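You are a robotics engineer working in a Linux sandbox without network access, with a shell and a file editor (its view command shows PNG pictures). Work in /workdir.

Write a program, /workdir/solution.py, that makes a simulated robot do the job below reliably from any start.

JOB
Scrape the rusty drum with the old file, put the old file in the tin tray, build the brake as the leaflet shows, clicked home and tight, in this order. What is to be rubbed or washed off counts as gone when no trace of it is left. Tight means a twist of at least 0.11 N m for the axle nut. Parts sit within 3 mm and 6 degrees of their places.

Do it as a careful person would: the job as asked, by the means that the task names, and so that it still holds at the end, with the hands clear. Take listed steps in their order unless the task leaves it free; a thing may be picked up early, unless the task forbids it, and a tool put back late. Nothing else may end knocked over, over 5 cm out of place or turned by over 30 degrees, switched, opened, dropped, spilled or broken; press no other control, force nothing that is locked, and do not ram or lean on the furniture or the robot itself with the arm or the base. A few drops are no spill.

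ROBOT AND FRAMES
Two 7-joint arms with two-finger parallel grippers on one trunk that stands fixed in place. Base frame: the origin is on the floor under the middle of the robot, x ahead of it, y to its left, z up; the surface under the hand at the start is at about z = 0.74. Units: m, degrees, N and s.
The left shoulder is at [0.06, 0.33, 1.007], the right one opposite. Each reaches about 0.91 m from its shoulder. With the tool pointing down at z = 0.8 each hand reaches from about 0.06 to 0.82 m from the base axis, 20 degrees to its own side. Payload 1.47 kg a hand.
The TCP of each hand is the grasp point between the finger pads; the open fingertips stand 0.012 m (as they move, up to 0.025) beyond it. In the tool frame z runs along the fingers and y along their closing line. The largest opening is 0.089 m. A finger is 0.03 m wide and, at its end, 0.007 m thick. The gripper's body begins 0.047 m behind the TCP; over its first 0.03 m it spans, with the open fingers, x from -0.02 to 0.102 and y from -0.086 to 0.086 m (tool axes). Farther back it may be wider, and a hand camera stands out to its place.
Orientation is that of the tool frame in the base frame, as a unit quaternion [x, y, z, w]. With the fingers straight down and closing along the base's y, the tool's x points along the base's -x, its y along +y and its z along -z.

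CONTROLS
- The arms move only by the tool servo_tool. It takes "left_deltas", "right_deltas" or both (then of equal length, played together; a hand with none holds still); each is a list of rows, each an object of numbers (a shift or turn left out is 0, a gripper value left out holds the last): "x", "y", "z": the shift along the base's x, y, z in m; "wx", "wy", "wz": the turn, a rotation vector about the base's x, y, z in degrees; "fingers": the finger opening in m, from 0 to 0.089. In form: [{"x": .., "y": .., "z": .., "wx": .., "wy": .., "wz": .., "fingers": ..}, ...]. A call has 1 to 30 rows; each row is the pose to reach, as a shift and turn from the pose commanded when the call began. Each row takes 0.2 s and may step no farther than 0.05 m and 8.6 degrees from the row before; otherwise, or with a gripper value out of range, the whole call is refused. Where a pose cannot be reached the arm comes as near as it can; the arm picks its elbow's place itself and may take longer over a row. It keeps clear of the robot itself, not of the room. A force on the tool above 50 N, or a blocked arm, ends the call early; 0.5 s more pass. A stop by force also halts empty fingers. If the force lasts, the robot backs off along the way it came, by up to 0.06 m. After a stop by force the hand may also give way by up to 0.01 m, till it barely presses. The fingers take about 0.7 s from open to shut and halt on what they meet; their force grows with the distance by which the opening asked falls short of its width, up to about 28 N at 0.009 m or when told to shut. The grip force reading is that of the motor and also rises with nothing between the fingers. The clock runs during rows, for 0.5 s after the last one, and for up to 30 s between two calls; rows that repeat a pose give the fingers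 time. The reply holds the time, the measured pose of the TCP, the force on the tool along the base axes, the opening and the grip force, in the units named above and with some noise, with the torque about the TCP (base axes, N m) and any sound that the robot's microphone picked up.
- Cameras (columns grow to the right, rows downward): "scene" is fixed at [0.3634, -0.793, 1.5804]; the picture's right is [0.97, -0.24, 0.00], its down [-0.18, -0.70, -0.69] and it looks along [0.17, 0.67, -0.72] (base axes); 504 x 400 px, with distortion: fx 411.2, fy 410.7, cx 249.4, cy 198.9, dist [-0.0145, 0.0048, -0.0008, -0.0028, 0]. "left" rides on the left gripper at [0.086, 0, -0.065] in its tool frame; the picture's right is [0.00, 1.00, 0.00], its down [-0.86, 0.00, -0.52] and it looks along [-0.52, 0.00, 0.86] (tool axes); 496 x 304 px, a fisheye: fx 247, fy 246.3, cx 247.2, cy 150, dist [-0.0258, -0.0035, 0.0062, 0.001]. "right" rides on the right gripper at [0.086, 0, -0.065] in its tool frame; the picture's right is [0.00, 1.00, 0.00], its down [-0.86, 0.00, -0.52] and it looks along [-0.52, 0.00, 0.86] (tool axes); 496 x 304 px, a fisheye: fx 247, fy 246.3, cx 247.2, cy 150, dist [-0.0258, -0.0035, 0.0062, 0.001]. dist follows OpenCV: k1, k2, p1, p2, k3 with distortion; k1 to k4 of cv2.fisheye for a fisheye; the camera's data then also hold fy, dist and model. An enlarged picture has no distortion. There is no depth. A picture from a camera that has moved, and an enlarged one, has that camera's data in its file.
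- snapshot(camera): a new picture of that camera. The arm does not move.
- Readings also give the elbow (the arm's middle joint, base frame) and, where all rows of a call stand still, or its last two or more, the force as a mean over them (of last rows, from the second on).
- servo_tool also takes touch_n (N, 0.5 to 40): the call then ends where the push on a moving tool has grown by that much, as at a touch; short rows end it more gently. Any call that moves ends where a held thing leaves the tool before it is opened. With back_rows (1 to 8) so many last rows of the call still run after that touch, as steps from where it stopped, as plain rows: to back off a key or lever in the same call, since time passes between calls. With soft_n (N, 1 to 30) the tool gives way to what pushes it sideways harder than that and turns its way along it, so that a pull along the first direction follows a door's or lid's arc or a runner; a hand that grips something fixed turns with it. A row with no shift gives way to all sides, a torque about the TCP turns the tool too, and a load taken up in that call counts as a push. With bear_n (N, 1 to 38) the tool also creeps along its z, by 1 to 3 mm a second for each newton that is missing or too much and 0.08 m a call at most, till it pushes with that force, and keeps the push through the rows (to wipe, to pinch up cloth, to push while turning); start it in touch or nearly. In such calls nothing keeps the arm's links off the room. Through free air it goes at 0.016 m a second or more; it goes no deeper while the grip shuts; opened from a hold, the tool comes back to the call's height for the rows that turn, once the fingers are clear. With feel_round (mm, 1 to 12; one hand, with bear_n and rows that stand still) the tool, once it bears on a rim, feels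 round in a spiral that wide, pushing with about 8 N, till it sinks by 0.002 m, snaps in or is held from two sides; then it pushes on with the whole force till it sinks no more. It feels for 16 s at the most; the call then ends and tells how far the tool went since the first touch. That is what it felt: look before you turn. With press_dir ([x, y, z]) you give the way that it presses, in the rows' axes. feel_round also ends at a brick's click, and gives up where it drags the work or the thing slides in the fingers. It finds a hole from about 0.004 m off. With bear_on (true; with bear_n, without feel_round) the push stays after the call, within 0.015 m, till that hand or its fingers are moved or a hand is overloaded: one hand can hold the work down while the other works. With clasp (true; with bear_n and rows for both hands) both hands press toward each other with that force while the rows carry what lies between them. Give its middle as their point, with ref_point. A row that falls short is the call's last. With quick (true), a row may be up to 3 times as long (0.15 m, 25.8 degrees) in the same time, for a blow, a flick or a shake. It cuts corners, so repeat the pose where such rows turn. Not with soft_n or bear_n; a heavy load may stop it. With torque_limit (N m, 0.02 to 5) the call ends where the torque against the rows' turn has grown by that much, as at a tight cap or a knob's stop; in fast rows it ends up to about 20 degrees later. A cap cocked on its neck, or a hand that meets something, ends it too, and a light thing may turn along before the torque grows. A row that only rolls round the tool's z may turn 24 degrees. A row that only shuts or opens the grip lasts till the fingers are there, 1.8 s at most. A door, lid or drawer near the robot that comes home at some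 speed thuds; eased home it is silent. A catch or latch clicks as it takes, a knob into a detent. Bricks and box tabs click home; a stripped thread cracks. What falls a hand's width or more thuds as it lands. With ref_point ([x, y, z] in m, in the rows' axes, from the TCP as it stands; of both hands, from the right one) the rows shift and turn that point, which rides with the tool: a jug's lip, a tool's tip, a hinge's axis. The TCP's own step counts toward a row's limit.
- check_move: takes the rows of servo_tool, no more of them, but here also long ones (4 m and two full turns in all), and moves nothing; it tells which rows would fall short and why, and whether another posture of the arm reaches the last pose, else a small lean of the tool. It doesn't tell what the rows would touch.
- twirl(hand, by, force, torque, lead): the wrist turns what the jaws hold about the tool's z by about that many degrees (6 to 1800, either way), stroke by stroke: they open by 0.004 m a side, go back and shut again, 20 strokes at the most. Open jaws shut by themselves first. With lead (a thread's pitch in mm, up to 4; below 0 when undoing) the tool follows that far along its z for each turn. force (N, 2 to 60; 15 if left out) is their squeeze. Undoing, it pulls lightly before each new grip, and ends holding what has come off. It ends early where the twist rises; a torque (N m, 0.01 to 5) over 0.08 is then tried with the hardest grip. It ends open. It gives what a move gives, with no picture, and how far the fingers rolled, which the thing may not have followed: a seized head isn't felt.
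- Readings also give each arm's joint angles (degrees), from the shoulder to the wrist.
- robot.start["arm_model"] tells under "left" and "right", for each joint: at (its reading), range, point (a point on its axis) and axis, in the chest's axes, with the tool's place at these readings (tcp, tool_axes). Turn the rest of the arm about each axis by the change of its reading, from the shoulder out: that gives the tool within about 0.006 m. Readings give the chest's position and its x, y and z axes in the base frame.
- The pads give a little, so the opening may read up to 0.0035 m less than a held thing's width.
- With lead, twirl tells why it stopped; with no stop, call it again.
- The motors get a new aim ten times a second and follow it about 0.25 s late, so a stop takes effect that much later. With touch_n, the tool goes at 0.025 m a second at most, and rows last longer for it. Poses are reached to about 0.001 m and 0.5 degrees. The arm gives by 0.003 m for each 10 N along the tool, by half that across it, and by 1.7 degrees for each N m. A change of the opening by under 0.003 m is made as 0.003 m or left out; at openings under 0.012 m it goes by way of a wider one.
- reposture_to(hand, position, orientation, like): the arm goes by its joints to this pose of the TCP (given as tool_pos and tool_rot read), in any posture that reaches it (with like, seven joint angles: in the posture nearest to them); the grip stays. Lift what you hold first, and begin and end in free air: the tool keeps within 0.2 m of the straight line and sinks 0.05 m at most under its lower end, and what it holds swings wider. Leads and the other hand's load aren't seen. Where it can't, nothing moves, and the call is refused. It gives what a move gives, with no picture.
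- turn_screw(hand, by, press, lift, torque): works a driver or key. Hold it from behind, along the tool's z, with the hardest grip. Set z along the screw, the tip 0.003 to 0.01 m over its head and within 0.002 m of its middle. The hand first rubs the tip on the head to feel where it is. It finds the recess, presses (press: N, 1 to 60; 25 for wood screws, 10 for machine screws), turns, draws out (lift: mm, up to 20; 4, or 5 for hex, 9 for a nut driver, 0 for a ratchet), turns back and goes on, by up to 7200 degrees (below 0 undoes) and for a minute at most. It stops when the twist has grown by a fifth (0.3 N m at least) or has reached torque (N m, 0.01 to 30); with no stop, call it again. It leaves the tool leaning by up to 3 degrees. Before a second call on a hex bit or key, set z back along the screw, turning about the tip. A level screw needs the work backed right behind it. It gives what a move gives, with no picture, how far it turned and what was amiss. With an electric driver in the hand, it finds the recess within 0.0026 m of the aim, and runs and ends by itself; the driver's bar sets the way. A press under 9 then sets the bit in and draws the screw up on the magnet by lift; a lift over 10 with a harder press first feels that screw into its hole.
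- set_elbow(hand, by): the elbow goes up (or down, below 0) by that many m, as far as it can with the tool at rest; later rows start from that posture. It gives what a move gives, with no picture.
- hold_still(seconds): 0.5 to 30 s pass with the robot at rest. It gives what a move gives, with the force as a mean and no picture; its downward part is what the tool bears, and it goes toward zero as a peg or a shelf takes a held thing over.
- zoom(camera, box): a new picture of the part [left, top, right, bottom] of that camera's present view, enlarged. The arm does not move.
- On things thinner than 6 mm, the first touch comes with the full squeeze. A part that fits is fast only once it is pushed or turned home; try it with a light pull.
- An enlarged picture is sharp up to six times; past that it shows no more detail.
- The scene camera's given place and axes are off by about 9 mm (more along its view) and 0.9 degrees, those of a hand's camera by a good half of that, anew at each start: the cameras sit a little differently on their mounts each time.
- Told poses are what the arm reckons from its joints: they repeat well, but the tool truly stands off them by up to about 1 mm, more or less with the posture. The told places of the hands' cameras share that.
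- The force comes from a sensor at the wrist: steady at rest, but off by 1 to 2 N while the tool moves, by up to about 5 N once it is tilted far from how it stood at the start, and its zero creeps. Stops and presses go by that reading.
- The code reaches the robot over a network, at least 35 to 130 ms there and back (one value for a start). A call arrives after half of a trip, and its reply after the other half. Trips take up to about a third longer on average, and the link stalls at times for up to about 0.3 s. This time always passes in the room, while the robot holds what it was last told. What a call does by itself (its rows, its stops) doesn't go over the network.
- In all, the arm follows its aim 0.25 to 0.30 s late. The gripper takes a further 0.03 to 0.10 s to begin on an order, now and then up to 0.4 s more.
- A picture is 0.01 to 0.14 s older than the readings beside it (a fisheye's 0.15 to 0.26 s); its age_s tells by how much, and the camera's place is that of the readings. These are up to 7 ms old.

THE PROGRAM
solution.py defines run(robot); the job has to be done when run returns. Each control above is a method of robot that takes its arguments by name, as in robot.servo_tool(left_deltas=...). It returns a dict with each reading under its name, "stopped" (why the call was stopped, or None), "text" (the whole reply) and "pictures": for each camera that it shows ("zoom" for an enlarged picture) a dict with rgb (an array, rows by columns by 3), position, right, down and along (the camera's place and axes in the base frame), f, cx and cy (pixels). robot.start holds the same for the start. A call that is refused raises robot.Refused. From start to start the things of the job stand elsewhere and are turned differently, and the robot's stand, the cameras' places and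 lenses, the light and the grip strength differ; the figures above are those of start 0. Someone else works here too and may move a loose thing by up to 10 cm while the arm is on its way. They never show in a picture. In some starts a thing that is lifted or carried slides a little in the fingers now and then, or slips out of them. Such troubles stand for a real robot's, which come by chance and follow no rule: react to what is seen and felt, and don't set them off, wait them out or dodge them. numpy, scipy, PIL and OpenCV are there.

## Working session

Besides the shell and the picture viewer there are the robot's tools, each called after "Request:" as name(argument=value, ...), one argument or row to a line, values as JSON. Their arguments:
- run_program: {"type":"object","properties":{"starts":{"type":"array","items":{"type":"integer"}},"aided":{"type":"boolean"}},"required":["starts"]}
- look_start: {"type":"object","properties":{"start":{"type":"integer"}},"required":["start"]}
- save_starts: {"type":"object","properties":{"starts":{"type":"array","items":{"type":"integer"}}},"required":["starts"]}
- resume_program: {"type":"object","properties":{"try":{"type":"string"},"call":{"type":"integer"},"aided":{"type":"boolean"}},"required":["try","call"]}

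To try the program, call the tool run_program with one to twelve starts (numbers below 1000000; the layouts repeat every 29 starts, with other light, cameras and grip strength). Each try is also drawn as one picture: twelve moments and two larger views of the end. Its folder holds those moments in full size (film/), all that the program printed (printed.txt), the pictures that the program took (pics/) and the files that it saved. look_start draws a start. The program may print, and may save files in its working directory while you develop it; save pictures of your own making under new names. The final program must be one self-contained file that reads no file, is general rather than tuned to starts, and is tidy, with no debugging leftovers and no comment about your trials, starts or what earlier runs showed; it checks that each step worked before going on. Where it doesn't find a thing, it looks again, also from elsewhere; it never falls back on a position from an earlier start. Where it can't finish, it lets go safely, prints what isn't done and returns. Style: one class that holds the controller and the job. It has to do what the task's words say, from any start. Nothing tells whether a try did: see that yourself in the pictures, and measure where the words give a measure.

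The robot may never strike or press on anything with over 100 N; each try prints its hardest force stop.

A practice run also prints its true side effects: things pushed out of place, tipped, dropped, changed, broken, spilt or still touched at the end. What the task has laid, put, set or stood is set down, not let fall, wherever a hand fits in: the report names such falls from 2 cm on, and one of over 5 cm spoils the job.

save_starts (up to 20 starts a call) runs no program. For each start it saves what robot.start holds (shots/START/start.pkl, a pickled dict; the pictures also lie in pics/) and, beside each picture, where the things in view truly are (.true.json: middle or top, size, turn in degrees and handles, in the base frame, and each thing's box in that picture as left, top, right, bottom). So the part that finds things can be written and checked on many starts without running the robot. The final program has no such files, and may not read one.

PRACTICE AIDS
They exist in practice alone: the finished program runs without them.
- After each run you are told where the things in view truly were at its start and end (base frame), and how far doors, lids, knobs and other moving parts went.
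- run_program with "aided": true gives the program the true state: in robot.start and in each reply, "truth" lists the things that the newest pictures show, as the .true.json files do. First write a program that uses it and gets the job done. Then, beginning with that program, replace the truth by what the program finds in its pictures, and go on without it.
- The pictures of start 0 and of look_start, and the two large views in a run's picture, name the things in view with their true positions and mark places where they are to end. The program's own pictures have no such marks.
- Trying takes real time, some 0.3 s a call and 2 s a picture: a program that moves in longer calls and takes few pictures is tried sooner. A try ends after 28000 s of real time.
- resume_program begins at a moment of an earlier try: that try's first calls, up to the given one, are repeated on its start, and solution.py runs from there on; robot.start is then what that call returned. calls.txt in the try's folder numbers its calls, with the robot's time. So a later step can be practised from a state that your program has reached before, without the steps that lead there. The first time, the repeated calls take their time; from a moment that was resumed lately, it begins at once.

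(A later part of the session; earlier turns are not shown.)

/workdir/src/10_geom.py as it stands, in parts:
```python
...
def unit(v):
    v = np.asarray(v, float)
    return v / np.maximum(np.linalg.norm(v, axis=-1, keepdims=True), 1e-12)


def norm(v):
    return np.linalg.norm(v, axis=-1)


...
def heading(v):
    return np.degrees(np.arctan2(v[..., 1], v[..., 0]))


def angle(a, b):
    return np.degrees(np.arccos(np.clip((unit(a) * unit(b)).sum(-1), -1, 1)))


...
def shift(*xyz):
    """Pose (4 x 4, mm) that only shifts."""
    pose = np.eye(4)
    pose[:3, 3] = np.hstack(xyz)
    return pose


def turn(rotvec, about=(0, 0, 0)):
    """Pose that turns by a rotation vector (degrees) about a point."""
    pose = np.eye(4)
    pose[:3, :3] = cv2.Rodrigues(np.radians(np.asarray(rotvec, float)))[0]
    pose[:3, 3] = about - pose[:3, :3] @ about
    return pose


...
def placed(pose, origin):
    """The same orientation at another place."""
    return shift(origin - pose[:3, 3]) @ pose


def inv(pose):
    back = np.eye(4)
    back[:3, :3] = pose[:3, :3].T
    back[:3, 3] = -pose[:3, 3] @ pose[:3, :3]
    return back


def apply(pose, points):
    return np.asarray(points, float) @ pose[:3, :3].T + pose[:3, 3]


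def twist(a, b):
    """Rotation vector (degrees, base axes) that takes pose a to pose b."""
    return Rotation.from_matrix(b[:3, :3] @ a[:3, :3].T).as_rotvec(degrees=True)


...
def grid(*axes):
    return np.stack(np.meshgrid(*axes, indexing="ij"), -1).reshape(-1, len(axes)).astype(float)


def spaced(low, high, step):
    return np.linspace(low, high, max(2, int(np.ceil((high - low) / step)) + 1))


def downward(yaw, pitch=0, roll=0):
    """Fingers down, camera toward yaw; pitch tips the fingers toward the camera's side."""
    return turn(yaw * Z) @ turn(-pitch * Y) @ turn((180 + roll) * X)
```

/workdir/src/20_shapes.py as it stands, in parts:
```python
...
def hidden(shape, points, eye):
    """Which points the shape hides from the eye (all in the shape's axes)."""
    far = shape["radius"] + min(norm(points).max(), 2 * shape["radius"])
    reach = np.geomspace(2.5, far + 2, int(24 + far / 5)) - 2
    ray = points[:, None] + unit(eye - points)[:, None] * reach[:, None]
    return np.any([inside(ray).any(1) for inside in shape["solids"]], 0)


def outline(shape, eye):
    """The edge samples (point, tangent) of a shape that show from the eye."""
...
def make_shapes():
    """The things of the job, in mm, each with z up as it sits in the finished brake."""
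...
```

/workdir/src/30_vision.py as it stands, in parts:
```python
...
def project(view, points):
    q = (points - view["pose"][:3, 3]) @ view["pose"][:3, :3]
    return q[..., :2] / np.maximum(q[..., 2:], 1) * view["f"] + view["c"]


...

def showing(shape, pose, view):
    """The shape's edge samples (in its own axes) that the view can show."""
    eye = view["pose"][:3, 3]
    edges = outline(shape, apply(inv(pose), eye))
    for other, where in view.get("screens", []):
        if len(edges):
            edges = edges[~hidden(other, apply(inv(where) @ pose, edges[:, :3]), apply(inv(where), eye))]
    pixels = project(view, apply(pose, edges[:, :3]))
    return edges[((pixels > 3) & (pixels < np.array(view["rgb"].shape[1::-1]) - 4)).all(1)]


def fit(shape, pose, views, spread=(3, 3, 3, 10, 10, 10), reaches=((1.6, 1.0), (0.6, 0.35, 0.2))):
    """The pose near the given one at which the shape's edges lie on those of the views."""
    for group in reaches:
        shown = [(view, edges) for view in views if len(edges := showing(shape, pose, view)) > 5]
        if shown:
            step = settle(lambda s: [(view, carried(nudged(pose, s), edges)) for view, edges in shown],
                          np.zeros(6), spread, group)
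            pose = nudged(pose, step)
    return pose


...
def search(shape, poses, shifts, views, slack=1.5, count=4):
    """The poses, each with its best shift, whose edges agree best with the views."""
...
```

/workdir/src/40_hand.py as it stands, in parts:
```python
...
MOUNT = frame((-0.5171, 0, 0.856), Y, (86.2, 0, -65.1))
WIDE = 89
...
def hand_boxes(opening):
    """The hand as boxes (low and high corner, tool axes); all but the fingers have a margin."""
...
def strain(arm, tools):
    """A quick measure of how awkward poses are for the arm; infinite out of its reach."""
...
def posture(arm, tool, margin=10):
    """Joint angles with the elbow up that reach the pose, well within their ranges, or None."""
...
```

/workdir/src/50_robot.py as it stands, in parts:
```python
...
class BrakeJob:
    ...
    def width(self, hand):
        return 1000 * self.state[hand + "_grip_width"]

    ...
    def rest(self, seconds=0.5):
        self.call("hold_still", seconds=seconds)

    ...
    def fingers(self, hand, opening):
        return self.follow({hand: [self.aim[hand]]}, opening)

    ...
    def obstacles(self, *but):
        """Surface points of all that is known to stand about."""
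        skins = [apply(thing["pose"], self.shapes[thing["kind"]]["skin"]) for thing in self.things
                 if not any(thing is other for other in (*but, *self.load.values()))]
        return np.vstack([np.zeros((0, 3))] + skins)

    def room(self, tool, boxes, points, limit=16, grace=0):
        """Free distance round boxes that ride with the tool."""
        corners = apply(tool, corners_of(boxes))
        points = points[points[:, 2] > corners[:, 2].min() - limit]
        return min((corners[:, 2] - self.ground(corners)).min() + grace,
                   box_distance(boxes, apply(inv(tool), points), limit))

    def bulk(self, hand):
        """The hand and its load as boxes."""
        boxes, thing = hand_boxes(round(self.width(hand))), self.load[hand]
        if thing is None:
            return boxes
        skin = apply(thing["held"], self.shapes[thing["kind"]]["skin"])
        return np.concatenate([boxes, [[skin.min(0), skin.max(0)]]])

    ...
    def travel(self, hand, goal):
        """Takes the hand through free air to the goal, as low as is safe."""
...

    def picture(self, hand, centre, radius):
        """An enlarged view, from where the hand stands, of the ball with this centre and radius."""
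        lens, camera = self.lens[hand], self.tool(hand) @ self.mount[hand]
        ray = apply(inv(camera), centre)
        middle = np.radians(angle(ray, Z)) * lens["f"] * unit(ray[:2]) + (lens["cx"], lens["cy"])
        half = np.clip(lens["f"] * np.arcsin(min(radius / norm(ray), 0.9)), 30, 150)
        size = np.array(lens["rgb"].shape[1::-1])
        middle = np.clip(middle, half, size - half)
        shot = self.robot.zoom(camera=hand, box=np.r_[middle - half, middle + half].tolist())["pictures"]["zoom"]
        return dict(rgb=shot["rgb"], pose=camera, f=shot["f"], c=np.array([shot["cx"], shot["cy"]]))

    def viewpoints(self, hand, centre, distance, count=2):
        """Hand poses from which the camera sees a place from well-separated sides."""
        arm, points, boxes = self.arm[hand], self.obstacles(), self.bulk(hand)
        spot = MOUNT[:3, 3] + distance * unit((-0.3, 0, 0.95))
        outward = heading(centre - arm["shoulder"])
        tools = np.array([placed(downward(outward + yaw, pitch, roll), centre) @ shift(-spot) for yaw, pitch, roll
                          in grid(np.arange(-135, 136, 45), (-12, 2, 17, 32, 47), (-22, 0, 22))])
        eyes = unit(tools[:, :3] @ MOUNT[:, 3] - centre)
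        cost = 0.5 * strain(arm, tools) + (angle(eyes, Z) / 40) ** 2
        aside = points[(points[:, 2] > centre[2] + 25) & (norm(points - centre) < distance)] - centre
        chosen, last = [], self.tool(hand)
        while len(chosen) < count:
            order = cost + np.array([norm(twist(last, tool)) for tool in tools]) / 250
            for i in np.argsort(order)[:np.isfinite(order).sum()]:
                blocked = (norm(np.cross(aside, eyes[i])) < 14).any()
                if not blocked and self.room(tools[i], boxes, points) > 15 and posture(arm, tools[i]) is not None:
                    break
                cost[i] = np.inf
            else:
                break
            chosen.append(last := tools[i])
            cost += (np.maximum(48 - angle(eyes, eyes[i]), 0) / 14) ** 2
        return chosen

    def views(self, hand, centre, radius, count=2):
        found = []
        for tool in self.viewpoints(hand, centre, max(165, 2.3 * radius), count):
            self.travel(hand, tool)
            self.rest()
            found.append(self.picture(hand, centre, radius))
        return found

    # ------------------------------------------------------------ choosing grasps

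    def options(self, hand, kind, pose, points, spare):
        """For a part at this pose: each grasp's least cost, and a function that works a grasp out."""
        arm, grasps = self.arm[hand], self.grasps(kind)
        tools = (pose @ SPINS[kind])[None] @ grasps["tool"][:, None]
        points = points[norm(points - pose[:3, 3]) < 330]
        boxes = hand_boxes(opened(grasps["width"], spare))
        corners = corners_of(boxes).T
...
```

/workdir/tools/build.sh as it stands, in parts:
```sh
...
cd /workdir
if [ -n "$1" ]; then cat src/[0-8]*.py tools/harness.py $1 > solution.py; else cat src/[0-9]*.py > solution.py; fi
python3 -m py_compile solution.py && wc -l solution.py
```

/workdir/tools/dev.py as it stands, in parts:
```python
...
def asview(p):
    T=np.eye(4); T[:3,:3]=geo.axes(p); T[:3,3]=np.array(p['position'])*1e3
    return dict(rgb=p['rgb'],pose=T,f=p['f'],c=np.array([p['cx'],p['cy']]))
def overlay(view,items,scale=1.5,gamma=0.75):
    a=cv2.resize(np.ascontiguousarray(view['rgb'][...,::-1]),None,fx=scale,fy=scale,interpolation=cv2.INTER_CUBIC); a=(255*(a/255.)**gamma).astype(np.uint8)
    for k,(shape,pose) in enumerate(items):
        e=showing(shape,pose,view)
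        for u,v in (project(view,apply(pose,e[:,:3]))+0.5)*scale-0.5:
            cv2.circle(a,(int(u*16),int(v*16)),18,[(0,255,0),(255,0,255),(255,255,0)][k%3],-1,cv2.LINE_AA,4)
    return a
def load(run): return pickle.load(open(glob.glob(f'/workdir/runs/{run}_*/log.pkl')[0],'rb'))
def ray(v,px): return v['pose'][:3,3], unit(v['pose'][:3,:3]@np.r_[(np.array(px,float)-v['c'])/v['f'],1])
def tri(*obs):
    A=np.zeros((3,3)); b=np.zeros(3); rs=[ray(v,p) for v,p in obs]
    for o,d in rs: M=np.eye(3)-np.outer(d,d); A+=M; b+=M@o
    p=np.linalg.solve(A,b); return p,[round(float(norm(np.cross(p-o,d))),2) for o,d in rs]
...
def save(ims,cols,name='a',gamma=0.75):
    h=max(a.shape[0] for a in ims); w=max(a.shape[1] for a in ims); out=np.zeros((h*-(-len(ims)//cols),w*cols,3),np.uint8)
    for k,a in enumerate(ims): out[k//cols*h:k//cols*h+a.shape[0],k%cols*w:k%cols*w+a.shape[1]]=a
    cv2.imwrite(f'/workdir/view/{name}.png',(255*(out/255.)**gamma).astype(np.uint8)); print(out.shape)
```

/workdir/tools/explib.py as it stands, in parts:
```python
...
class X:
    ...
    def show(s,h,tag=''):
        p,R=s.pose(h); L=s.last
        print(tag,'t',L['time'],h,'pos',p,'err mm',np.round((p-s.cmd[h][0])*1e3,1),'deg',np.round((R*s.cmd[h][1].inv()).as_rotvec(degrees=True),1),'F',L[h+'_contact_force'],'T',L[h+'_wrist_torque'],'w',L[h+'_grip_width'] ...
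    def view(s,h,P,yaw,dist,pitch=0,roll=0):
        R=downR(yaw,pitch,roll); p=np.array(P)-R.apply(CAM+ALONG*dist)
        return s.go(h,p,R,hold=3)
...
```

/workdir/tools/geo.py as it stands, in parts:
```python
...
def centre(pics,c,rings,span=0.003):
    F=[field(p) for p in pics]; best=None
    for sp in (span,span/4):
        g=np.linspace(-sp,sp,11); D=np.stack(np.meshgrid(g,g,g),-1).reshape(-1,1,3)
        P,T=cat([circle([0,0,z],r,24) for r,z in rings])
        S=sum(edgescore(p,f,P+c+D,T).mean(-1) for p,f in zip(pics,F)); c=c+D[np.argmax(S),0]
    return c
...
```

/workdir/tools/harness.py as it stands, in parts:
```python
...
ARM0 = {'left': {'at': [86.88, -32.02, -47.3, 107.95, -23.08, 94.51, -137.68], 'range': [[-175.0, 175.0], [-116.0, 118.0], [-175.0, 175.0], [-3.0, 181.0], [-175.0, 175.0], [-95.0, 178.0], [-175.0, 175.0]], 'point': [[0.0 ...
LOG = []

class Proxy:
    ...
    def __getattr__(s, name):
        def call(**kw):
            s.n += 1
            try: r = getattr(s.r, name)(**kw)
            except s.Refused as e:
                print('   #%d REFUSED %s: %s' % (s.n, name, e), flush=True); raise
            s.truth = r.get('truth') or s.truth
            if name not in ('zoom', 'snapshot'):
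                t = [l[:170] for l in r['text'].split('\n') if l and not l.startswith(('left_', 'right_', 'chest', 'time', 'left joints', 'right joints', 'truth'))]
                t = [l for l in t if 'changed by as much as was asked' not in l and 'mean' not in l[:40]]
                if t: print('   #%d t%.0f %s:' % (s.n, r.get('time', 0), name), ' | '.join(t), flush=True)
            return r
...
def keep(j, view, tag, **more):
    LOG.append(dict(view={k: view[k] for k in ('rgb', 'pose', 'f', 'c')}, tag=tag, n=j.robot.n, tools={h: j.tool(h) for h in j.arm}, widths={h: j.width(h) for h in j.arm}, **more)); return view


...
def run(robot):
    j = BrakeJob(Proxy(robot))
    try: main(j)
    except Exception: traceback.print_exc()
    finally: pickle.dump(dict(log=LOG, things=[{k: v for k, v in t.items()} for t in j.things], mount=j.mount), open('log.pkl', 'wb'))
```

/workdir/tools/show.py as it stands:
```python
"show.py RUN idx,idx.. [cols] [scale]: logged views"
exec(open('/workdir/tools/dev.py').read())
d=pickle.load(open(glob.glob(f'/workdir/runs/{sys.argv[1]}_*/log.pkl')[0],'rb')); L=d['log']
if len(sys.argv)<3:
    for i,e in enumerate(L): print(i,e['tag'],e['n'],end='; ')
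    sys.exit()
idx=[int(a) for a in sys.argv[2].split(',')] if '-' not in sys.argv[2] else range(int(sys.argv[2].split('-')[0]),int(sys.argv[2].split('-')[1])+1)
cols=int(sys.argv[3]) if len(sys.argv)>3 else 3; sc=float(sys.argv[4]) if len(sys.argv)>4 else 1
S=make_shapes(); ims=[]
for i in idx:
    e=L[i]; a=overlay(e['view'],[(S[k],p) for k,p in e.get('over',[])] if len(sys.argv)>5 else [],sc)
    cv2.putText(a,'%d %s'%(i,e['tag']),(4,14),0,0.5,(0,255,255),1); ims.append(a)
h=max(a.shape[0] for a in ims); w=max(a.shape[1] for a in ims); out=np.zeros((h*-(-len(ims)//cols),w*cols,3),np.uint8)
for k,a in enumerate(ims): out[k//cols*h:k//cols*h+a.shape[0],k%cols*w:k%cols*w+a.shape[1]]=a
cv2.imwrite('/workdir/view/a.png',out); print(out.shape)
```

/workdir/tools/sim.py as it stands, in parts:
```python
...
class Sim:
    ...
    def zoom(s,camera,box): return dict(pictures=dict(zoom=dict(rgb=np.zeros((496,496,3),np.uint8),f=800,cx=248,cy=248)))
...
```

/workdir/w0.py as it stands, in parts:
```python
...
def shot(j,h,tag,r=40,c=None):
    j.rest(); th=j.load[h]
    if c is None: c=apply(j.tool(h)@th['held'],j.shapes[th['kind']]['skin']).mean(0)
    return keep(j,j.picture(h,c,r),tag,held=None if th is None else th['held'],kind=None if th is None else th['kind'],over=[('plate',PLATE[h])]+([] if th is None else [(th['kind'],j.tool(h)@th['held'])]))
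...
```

View /workdir/view/a.png

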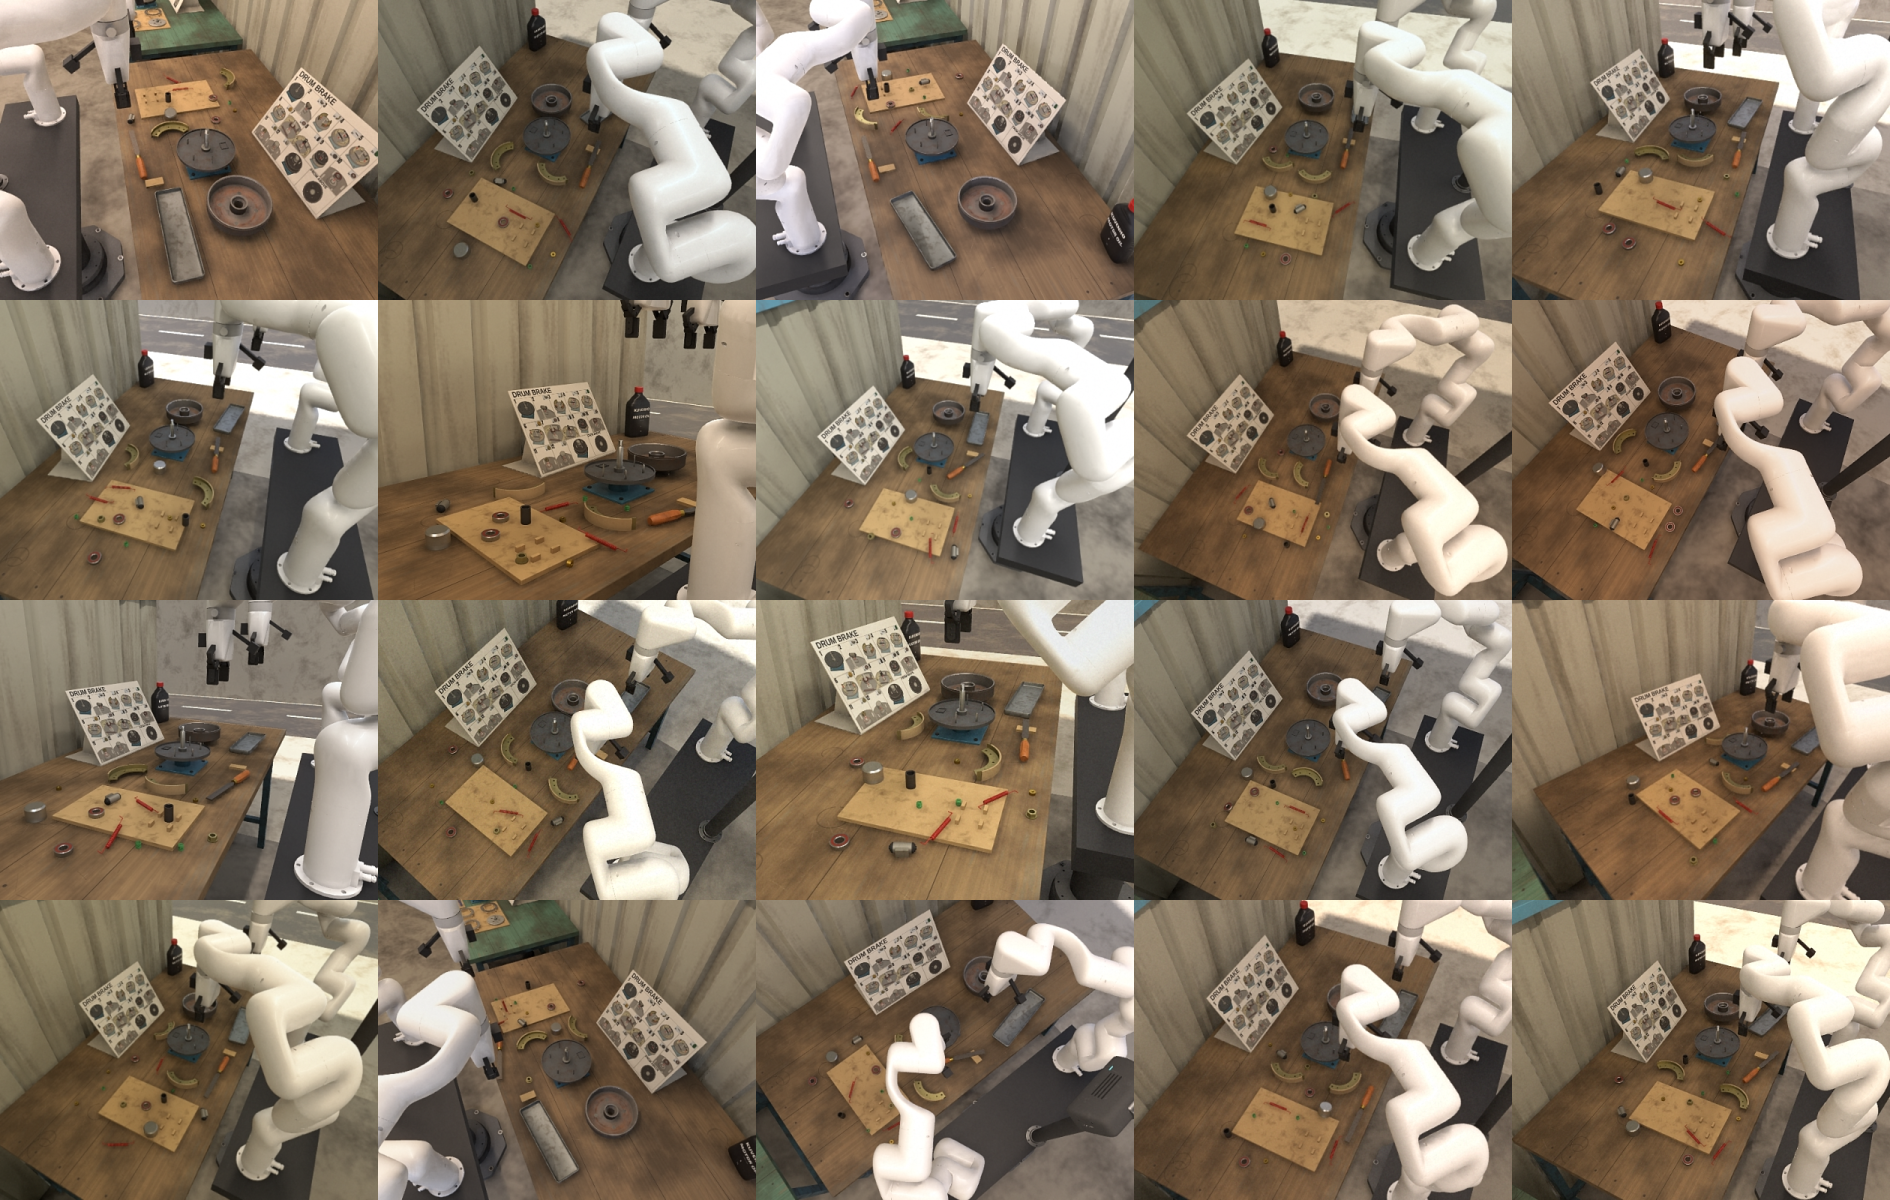

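```bash
cd /workdir && python3 - <<'EOF'
s=open('src/50_robot.py').read()
a=s.index('    def picture('); b=s.index('    # ------------------------------------------------------------ choosing grasps')
s=s[:a]+'''    def picture(self, hand, centre, radius):
        """An enlarged view, from where the hand stands, of the ball with this centre and radius."""
        self.rest()
        lens, tool = self.lens[hand], self.tool(hand)
        ray = apply(inv(tool @ self.mount[hand]), centre)
        middle = np.radians(angle(ray, Z)) * lens["f"] * unit(ray[:2]) + (lens["cx"], lens["cy"])
        half = np.clip(lens["f"] * np.arctan(radius / norm(ray)), 30, 140)
        middle = np.clip(middle, half, np.array(lens["rgb"].shape[1::-1]) - half)
        shot = self.robot.zoom(camera=hand, box=np.r_[middle - half, middle + half].tolist())["pictures"]["zoom"]
        return dict(rgb=shot["rgb"], pose=tool @ self.mount[hand], f=shot["f"], c=np.array([shot["cx"], shot["cy"]]),
                    hand=hand, tool=tool, fingers=hand_boxes(round(self.width(hand)))[:8])

    def viewpoints(self, hand, centre, distance, radius, count, apart):
        """Hand poses from which the camera sees a place from sides that lie so many degrees apart."""
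        arm, points, boxes = self.arm[hand], self.obstacles(), self.bulk(hand)
        spot = MOUNT[:3, 3] + distance * turn(-np.clip(55 * radius / distance, 17, 30) * Y)[:3, 2]
        outward = heading(centre - arm["shoulder"])
        tools = np.array([placed(downward(outward + yaw, pitch, roll), centre) @ shift(-spot) for yaw, pitch, roll
                          in grid(np.arange(-135, 136, 45), (-12, 2, 17, 32, 47, 60), (-22, 0, 22))])
        eyes = unit(tools[:, :3] @ MOUNT[:, 3] - centre)
        cost = 0.5 * strain(arm, tools) + (angle(eyes, Z) / (0.8 * apart)) ** 2
        aside = points[(points[:, 2] > centre[2] + 25) & (norm(points - centre) < distance)] - centre
        cost += [5 * (radius < 90 and (norm(np.cross(aside, eye)) < 14).any()) for eye in eyes]
        chosen, last = [], self.tool(hand)
        while len(chosen) < count:
            order = cost + np.array([norm(twist(last, tool)) for tool in tools]) / 250
            for i in np.argsort(order)[:np.isfinite(order).sum()]:
                if self.room(tools[i], boxes, points) > 15 and posture(arm, tools[i]) is not None:
                    break
                cost[i] = np.inf
            else:
                break
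            chosen.append(last := tools[i])
            cost += 12 * np.maximum(1 - angle(eyes, eyes[i]) / apart, 0) ** 2
        return chosen

    def views(self, hand, centre, radius, count=2, apart=48):
        found = []
        if radius > 90 and self.width(hand) < WIDE - 3:
            self.fingers(hand, WIDE)
        for tool in self.viewpoints(hand, centre, np.interp(radius, (70, 115, 250), (165, 250, 440)), radius, count, apart):
            self.travel(hand, tool)
            found.append(self.picture(hand, centre, radius))
        return found

'''+s[b:]
open('src/50_robot.py','w').write(s)
s=open('src/30_vision.py').read()
a=s.index('def showing('); b=s.index('def fit(')
s=s[:a]+'''def in_sight(view, points):
    """Which points lie in the picture, clear of the fingers and of what screens them."""
    eye, pixels = view["pose"][:3, 3], project(view, points)
    seen = ((pixels > 3) & (pixels < np.array(view["rgb"].shape[1::-1]) - 4)).all(1)
    own = apply(inv(view["tool"]), eye)
    along = (view["fingers"] - own) / (apply(inv(view["tool"]), points) - own + 1e-9)[:, None, None]
    seen &= ~(along.min(2).max(-1) < np.minimum(along.max(2).min(-1), 1)).any(1)
    for shape, pose in view.get("screens", []):
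        if seen.any():
            seen[seen] = ~hidden(shape, apply(inv(pose), points[seen]), apply(inv(pose), eye))
    return seen


def showing(shape, pose, view):
    """The shape's edge samples (in its own axes) that the view can show."""
    edges = outline(shape, apply(inv(pose), view["pose"][:3, 3]))
    return edges[in_sight(view, apply(pose, edges[:, :3]))]


'''+s[b:]
open('src/30_vision.py','w').write(s)
s=open('tools/harness.py').read()
s=s.replace("view={k: view[k] for k in ('rgb', 'pose', 'f', 'c')}","view={k: view[k] for k in ('rgb', 'pose', 'f', 'c', 'hand', 'tool', 'fingers')}")
s=s.replace("            s.truth = r.get('truth') or s.truth\n","            s.truth = r.get('truth') or s.truth\n            for t in r.get('truth') or []: TRUTH[t['name'], tuple(t.get('centre', t.get('top')))] = t\n").replace("LOG = []","LOG = []; TRUTH = {}")
s=s.replace("mount=j.mount)","mount=j.mount, truth=list(TRUTH.values()))")
s=s.replace("if 'changed by as much as was asked' not in l and","if 'changed by as much as was asked' not in l and not l.startswith('stops so far') and")
open('tools/harness.py','w').write(s)
s=open('w0.py').read()
s=s.replace("    j.rest(); th=j.load[h]\n","    th=j.load[h]\n")
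open('w0.py','w').write(s)
s=open('tools/dev.py').read()
s=s.replace("def load(run): return pickle.load(open(glob.glob(f'/workdir/runs/{run}_*/log.pkl')[0],'rb'))","""def load(run):
    d=pickle.load(open(glob.glob(f'/workdir/runs/{run}_*/log.pkl')[0],'rb'))
    for e in d['log']:
        if 'tool' not in e['view']: e['view'].update(tool=e['tools']['left'],fingers=hand_boxes(round(e['widths']['left']))[:8],hand='left')
    return d""").replace("c=np.array([p['cx'],p['cy']]))","c=np.array([p['cx'],p['cy']]),tool=shift(0,0,9000),fingers=hand_boxes(89)[:8])")
open('tools/dev.py','w').write(s)
s=open('tools/show.py').read()
s=s.replace("d=pickle.load(open(glob.glob(f'/workdir/runs/{sys.argv[1]}_*/log.pkl')[0],'rb'))","d=load(sys.argv[1])")
open('tools/show.py','w').write(s)
EOF
cat > m17.py <<'EOF'
# plate places from the start pictures (undistorted), to aim the data collection
exec(open('tools/dev.py').read())
def pinhole(p):
    K=np.array([[p['f'],0,p['cx']],[0,p['fy'],p['cy']],[0,0,1]]); N=np.array([[260,0,400],[0,260,220],[0,0,1.]])
    m=cv2.fisheye.initUndistortRectifyMap(K,np.array(p['dist'],float),np.eye(3),N,(800,440),cv2.CV_32FC1)
    v=asview(p); v.update(rgb=cv2.remap(p['rgb'],*m,cv2.INTER_LINEAR),f=260,c=np.array([400,220.])); return v
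S=make_shapes(); ims=[]; out={}
for s in range(20):
    st=pickle.load(open(f'shots/{s}/start.pkl','rb')); vs=[pinhole(st['pictures'][h]) for h in('left','right')]
    p=search(S['plate'],[shift(600,0,800)],grid(spaced(-130,130,4),spaced(-140,140,4),[0]),vs,slack=6,count=1)[0]; out[s]=p[:2,3].round().tolist()
    ims.append(overlay(vs[0],[(S['plate'],p)],0.6)[:,80:400,::-1])
print(out); save(ims,5,gamma=1)
EOF
python3 m17.py
```

```text
{0: [610.0, -60.0], 1: [602.0, 36.0], 2: [554.0, -60.0], 3: [606.0, -64.0], 4: [510.0, -60.0], 5: [606.0, -112.0], 6: [510.0, 40.0], 7: [554.0, 40.0], 8: [598.0, -60.0], 9: [650.0, 96.0], 10: [570.0, -112.0], 11: [610.0, 40.0], 12: [514.0, 32.0], 13: [606.0, -60.0], 14: [562.0, -12.0], 15: [510.0, -56.0], 16: [602.0, -116.0], 17: [518.0, 32.0], 18: [554.0, -112.0], 19: [562.0, -112.0]}
(1056, 1600, 3)
```

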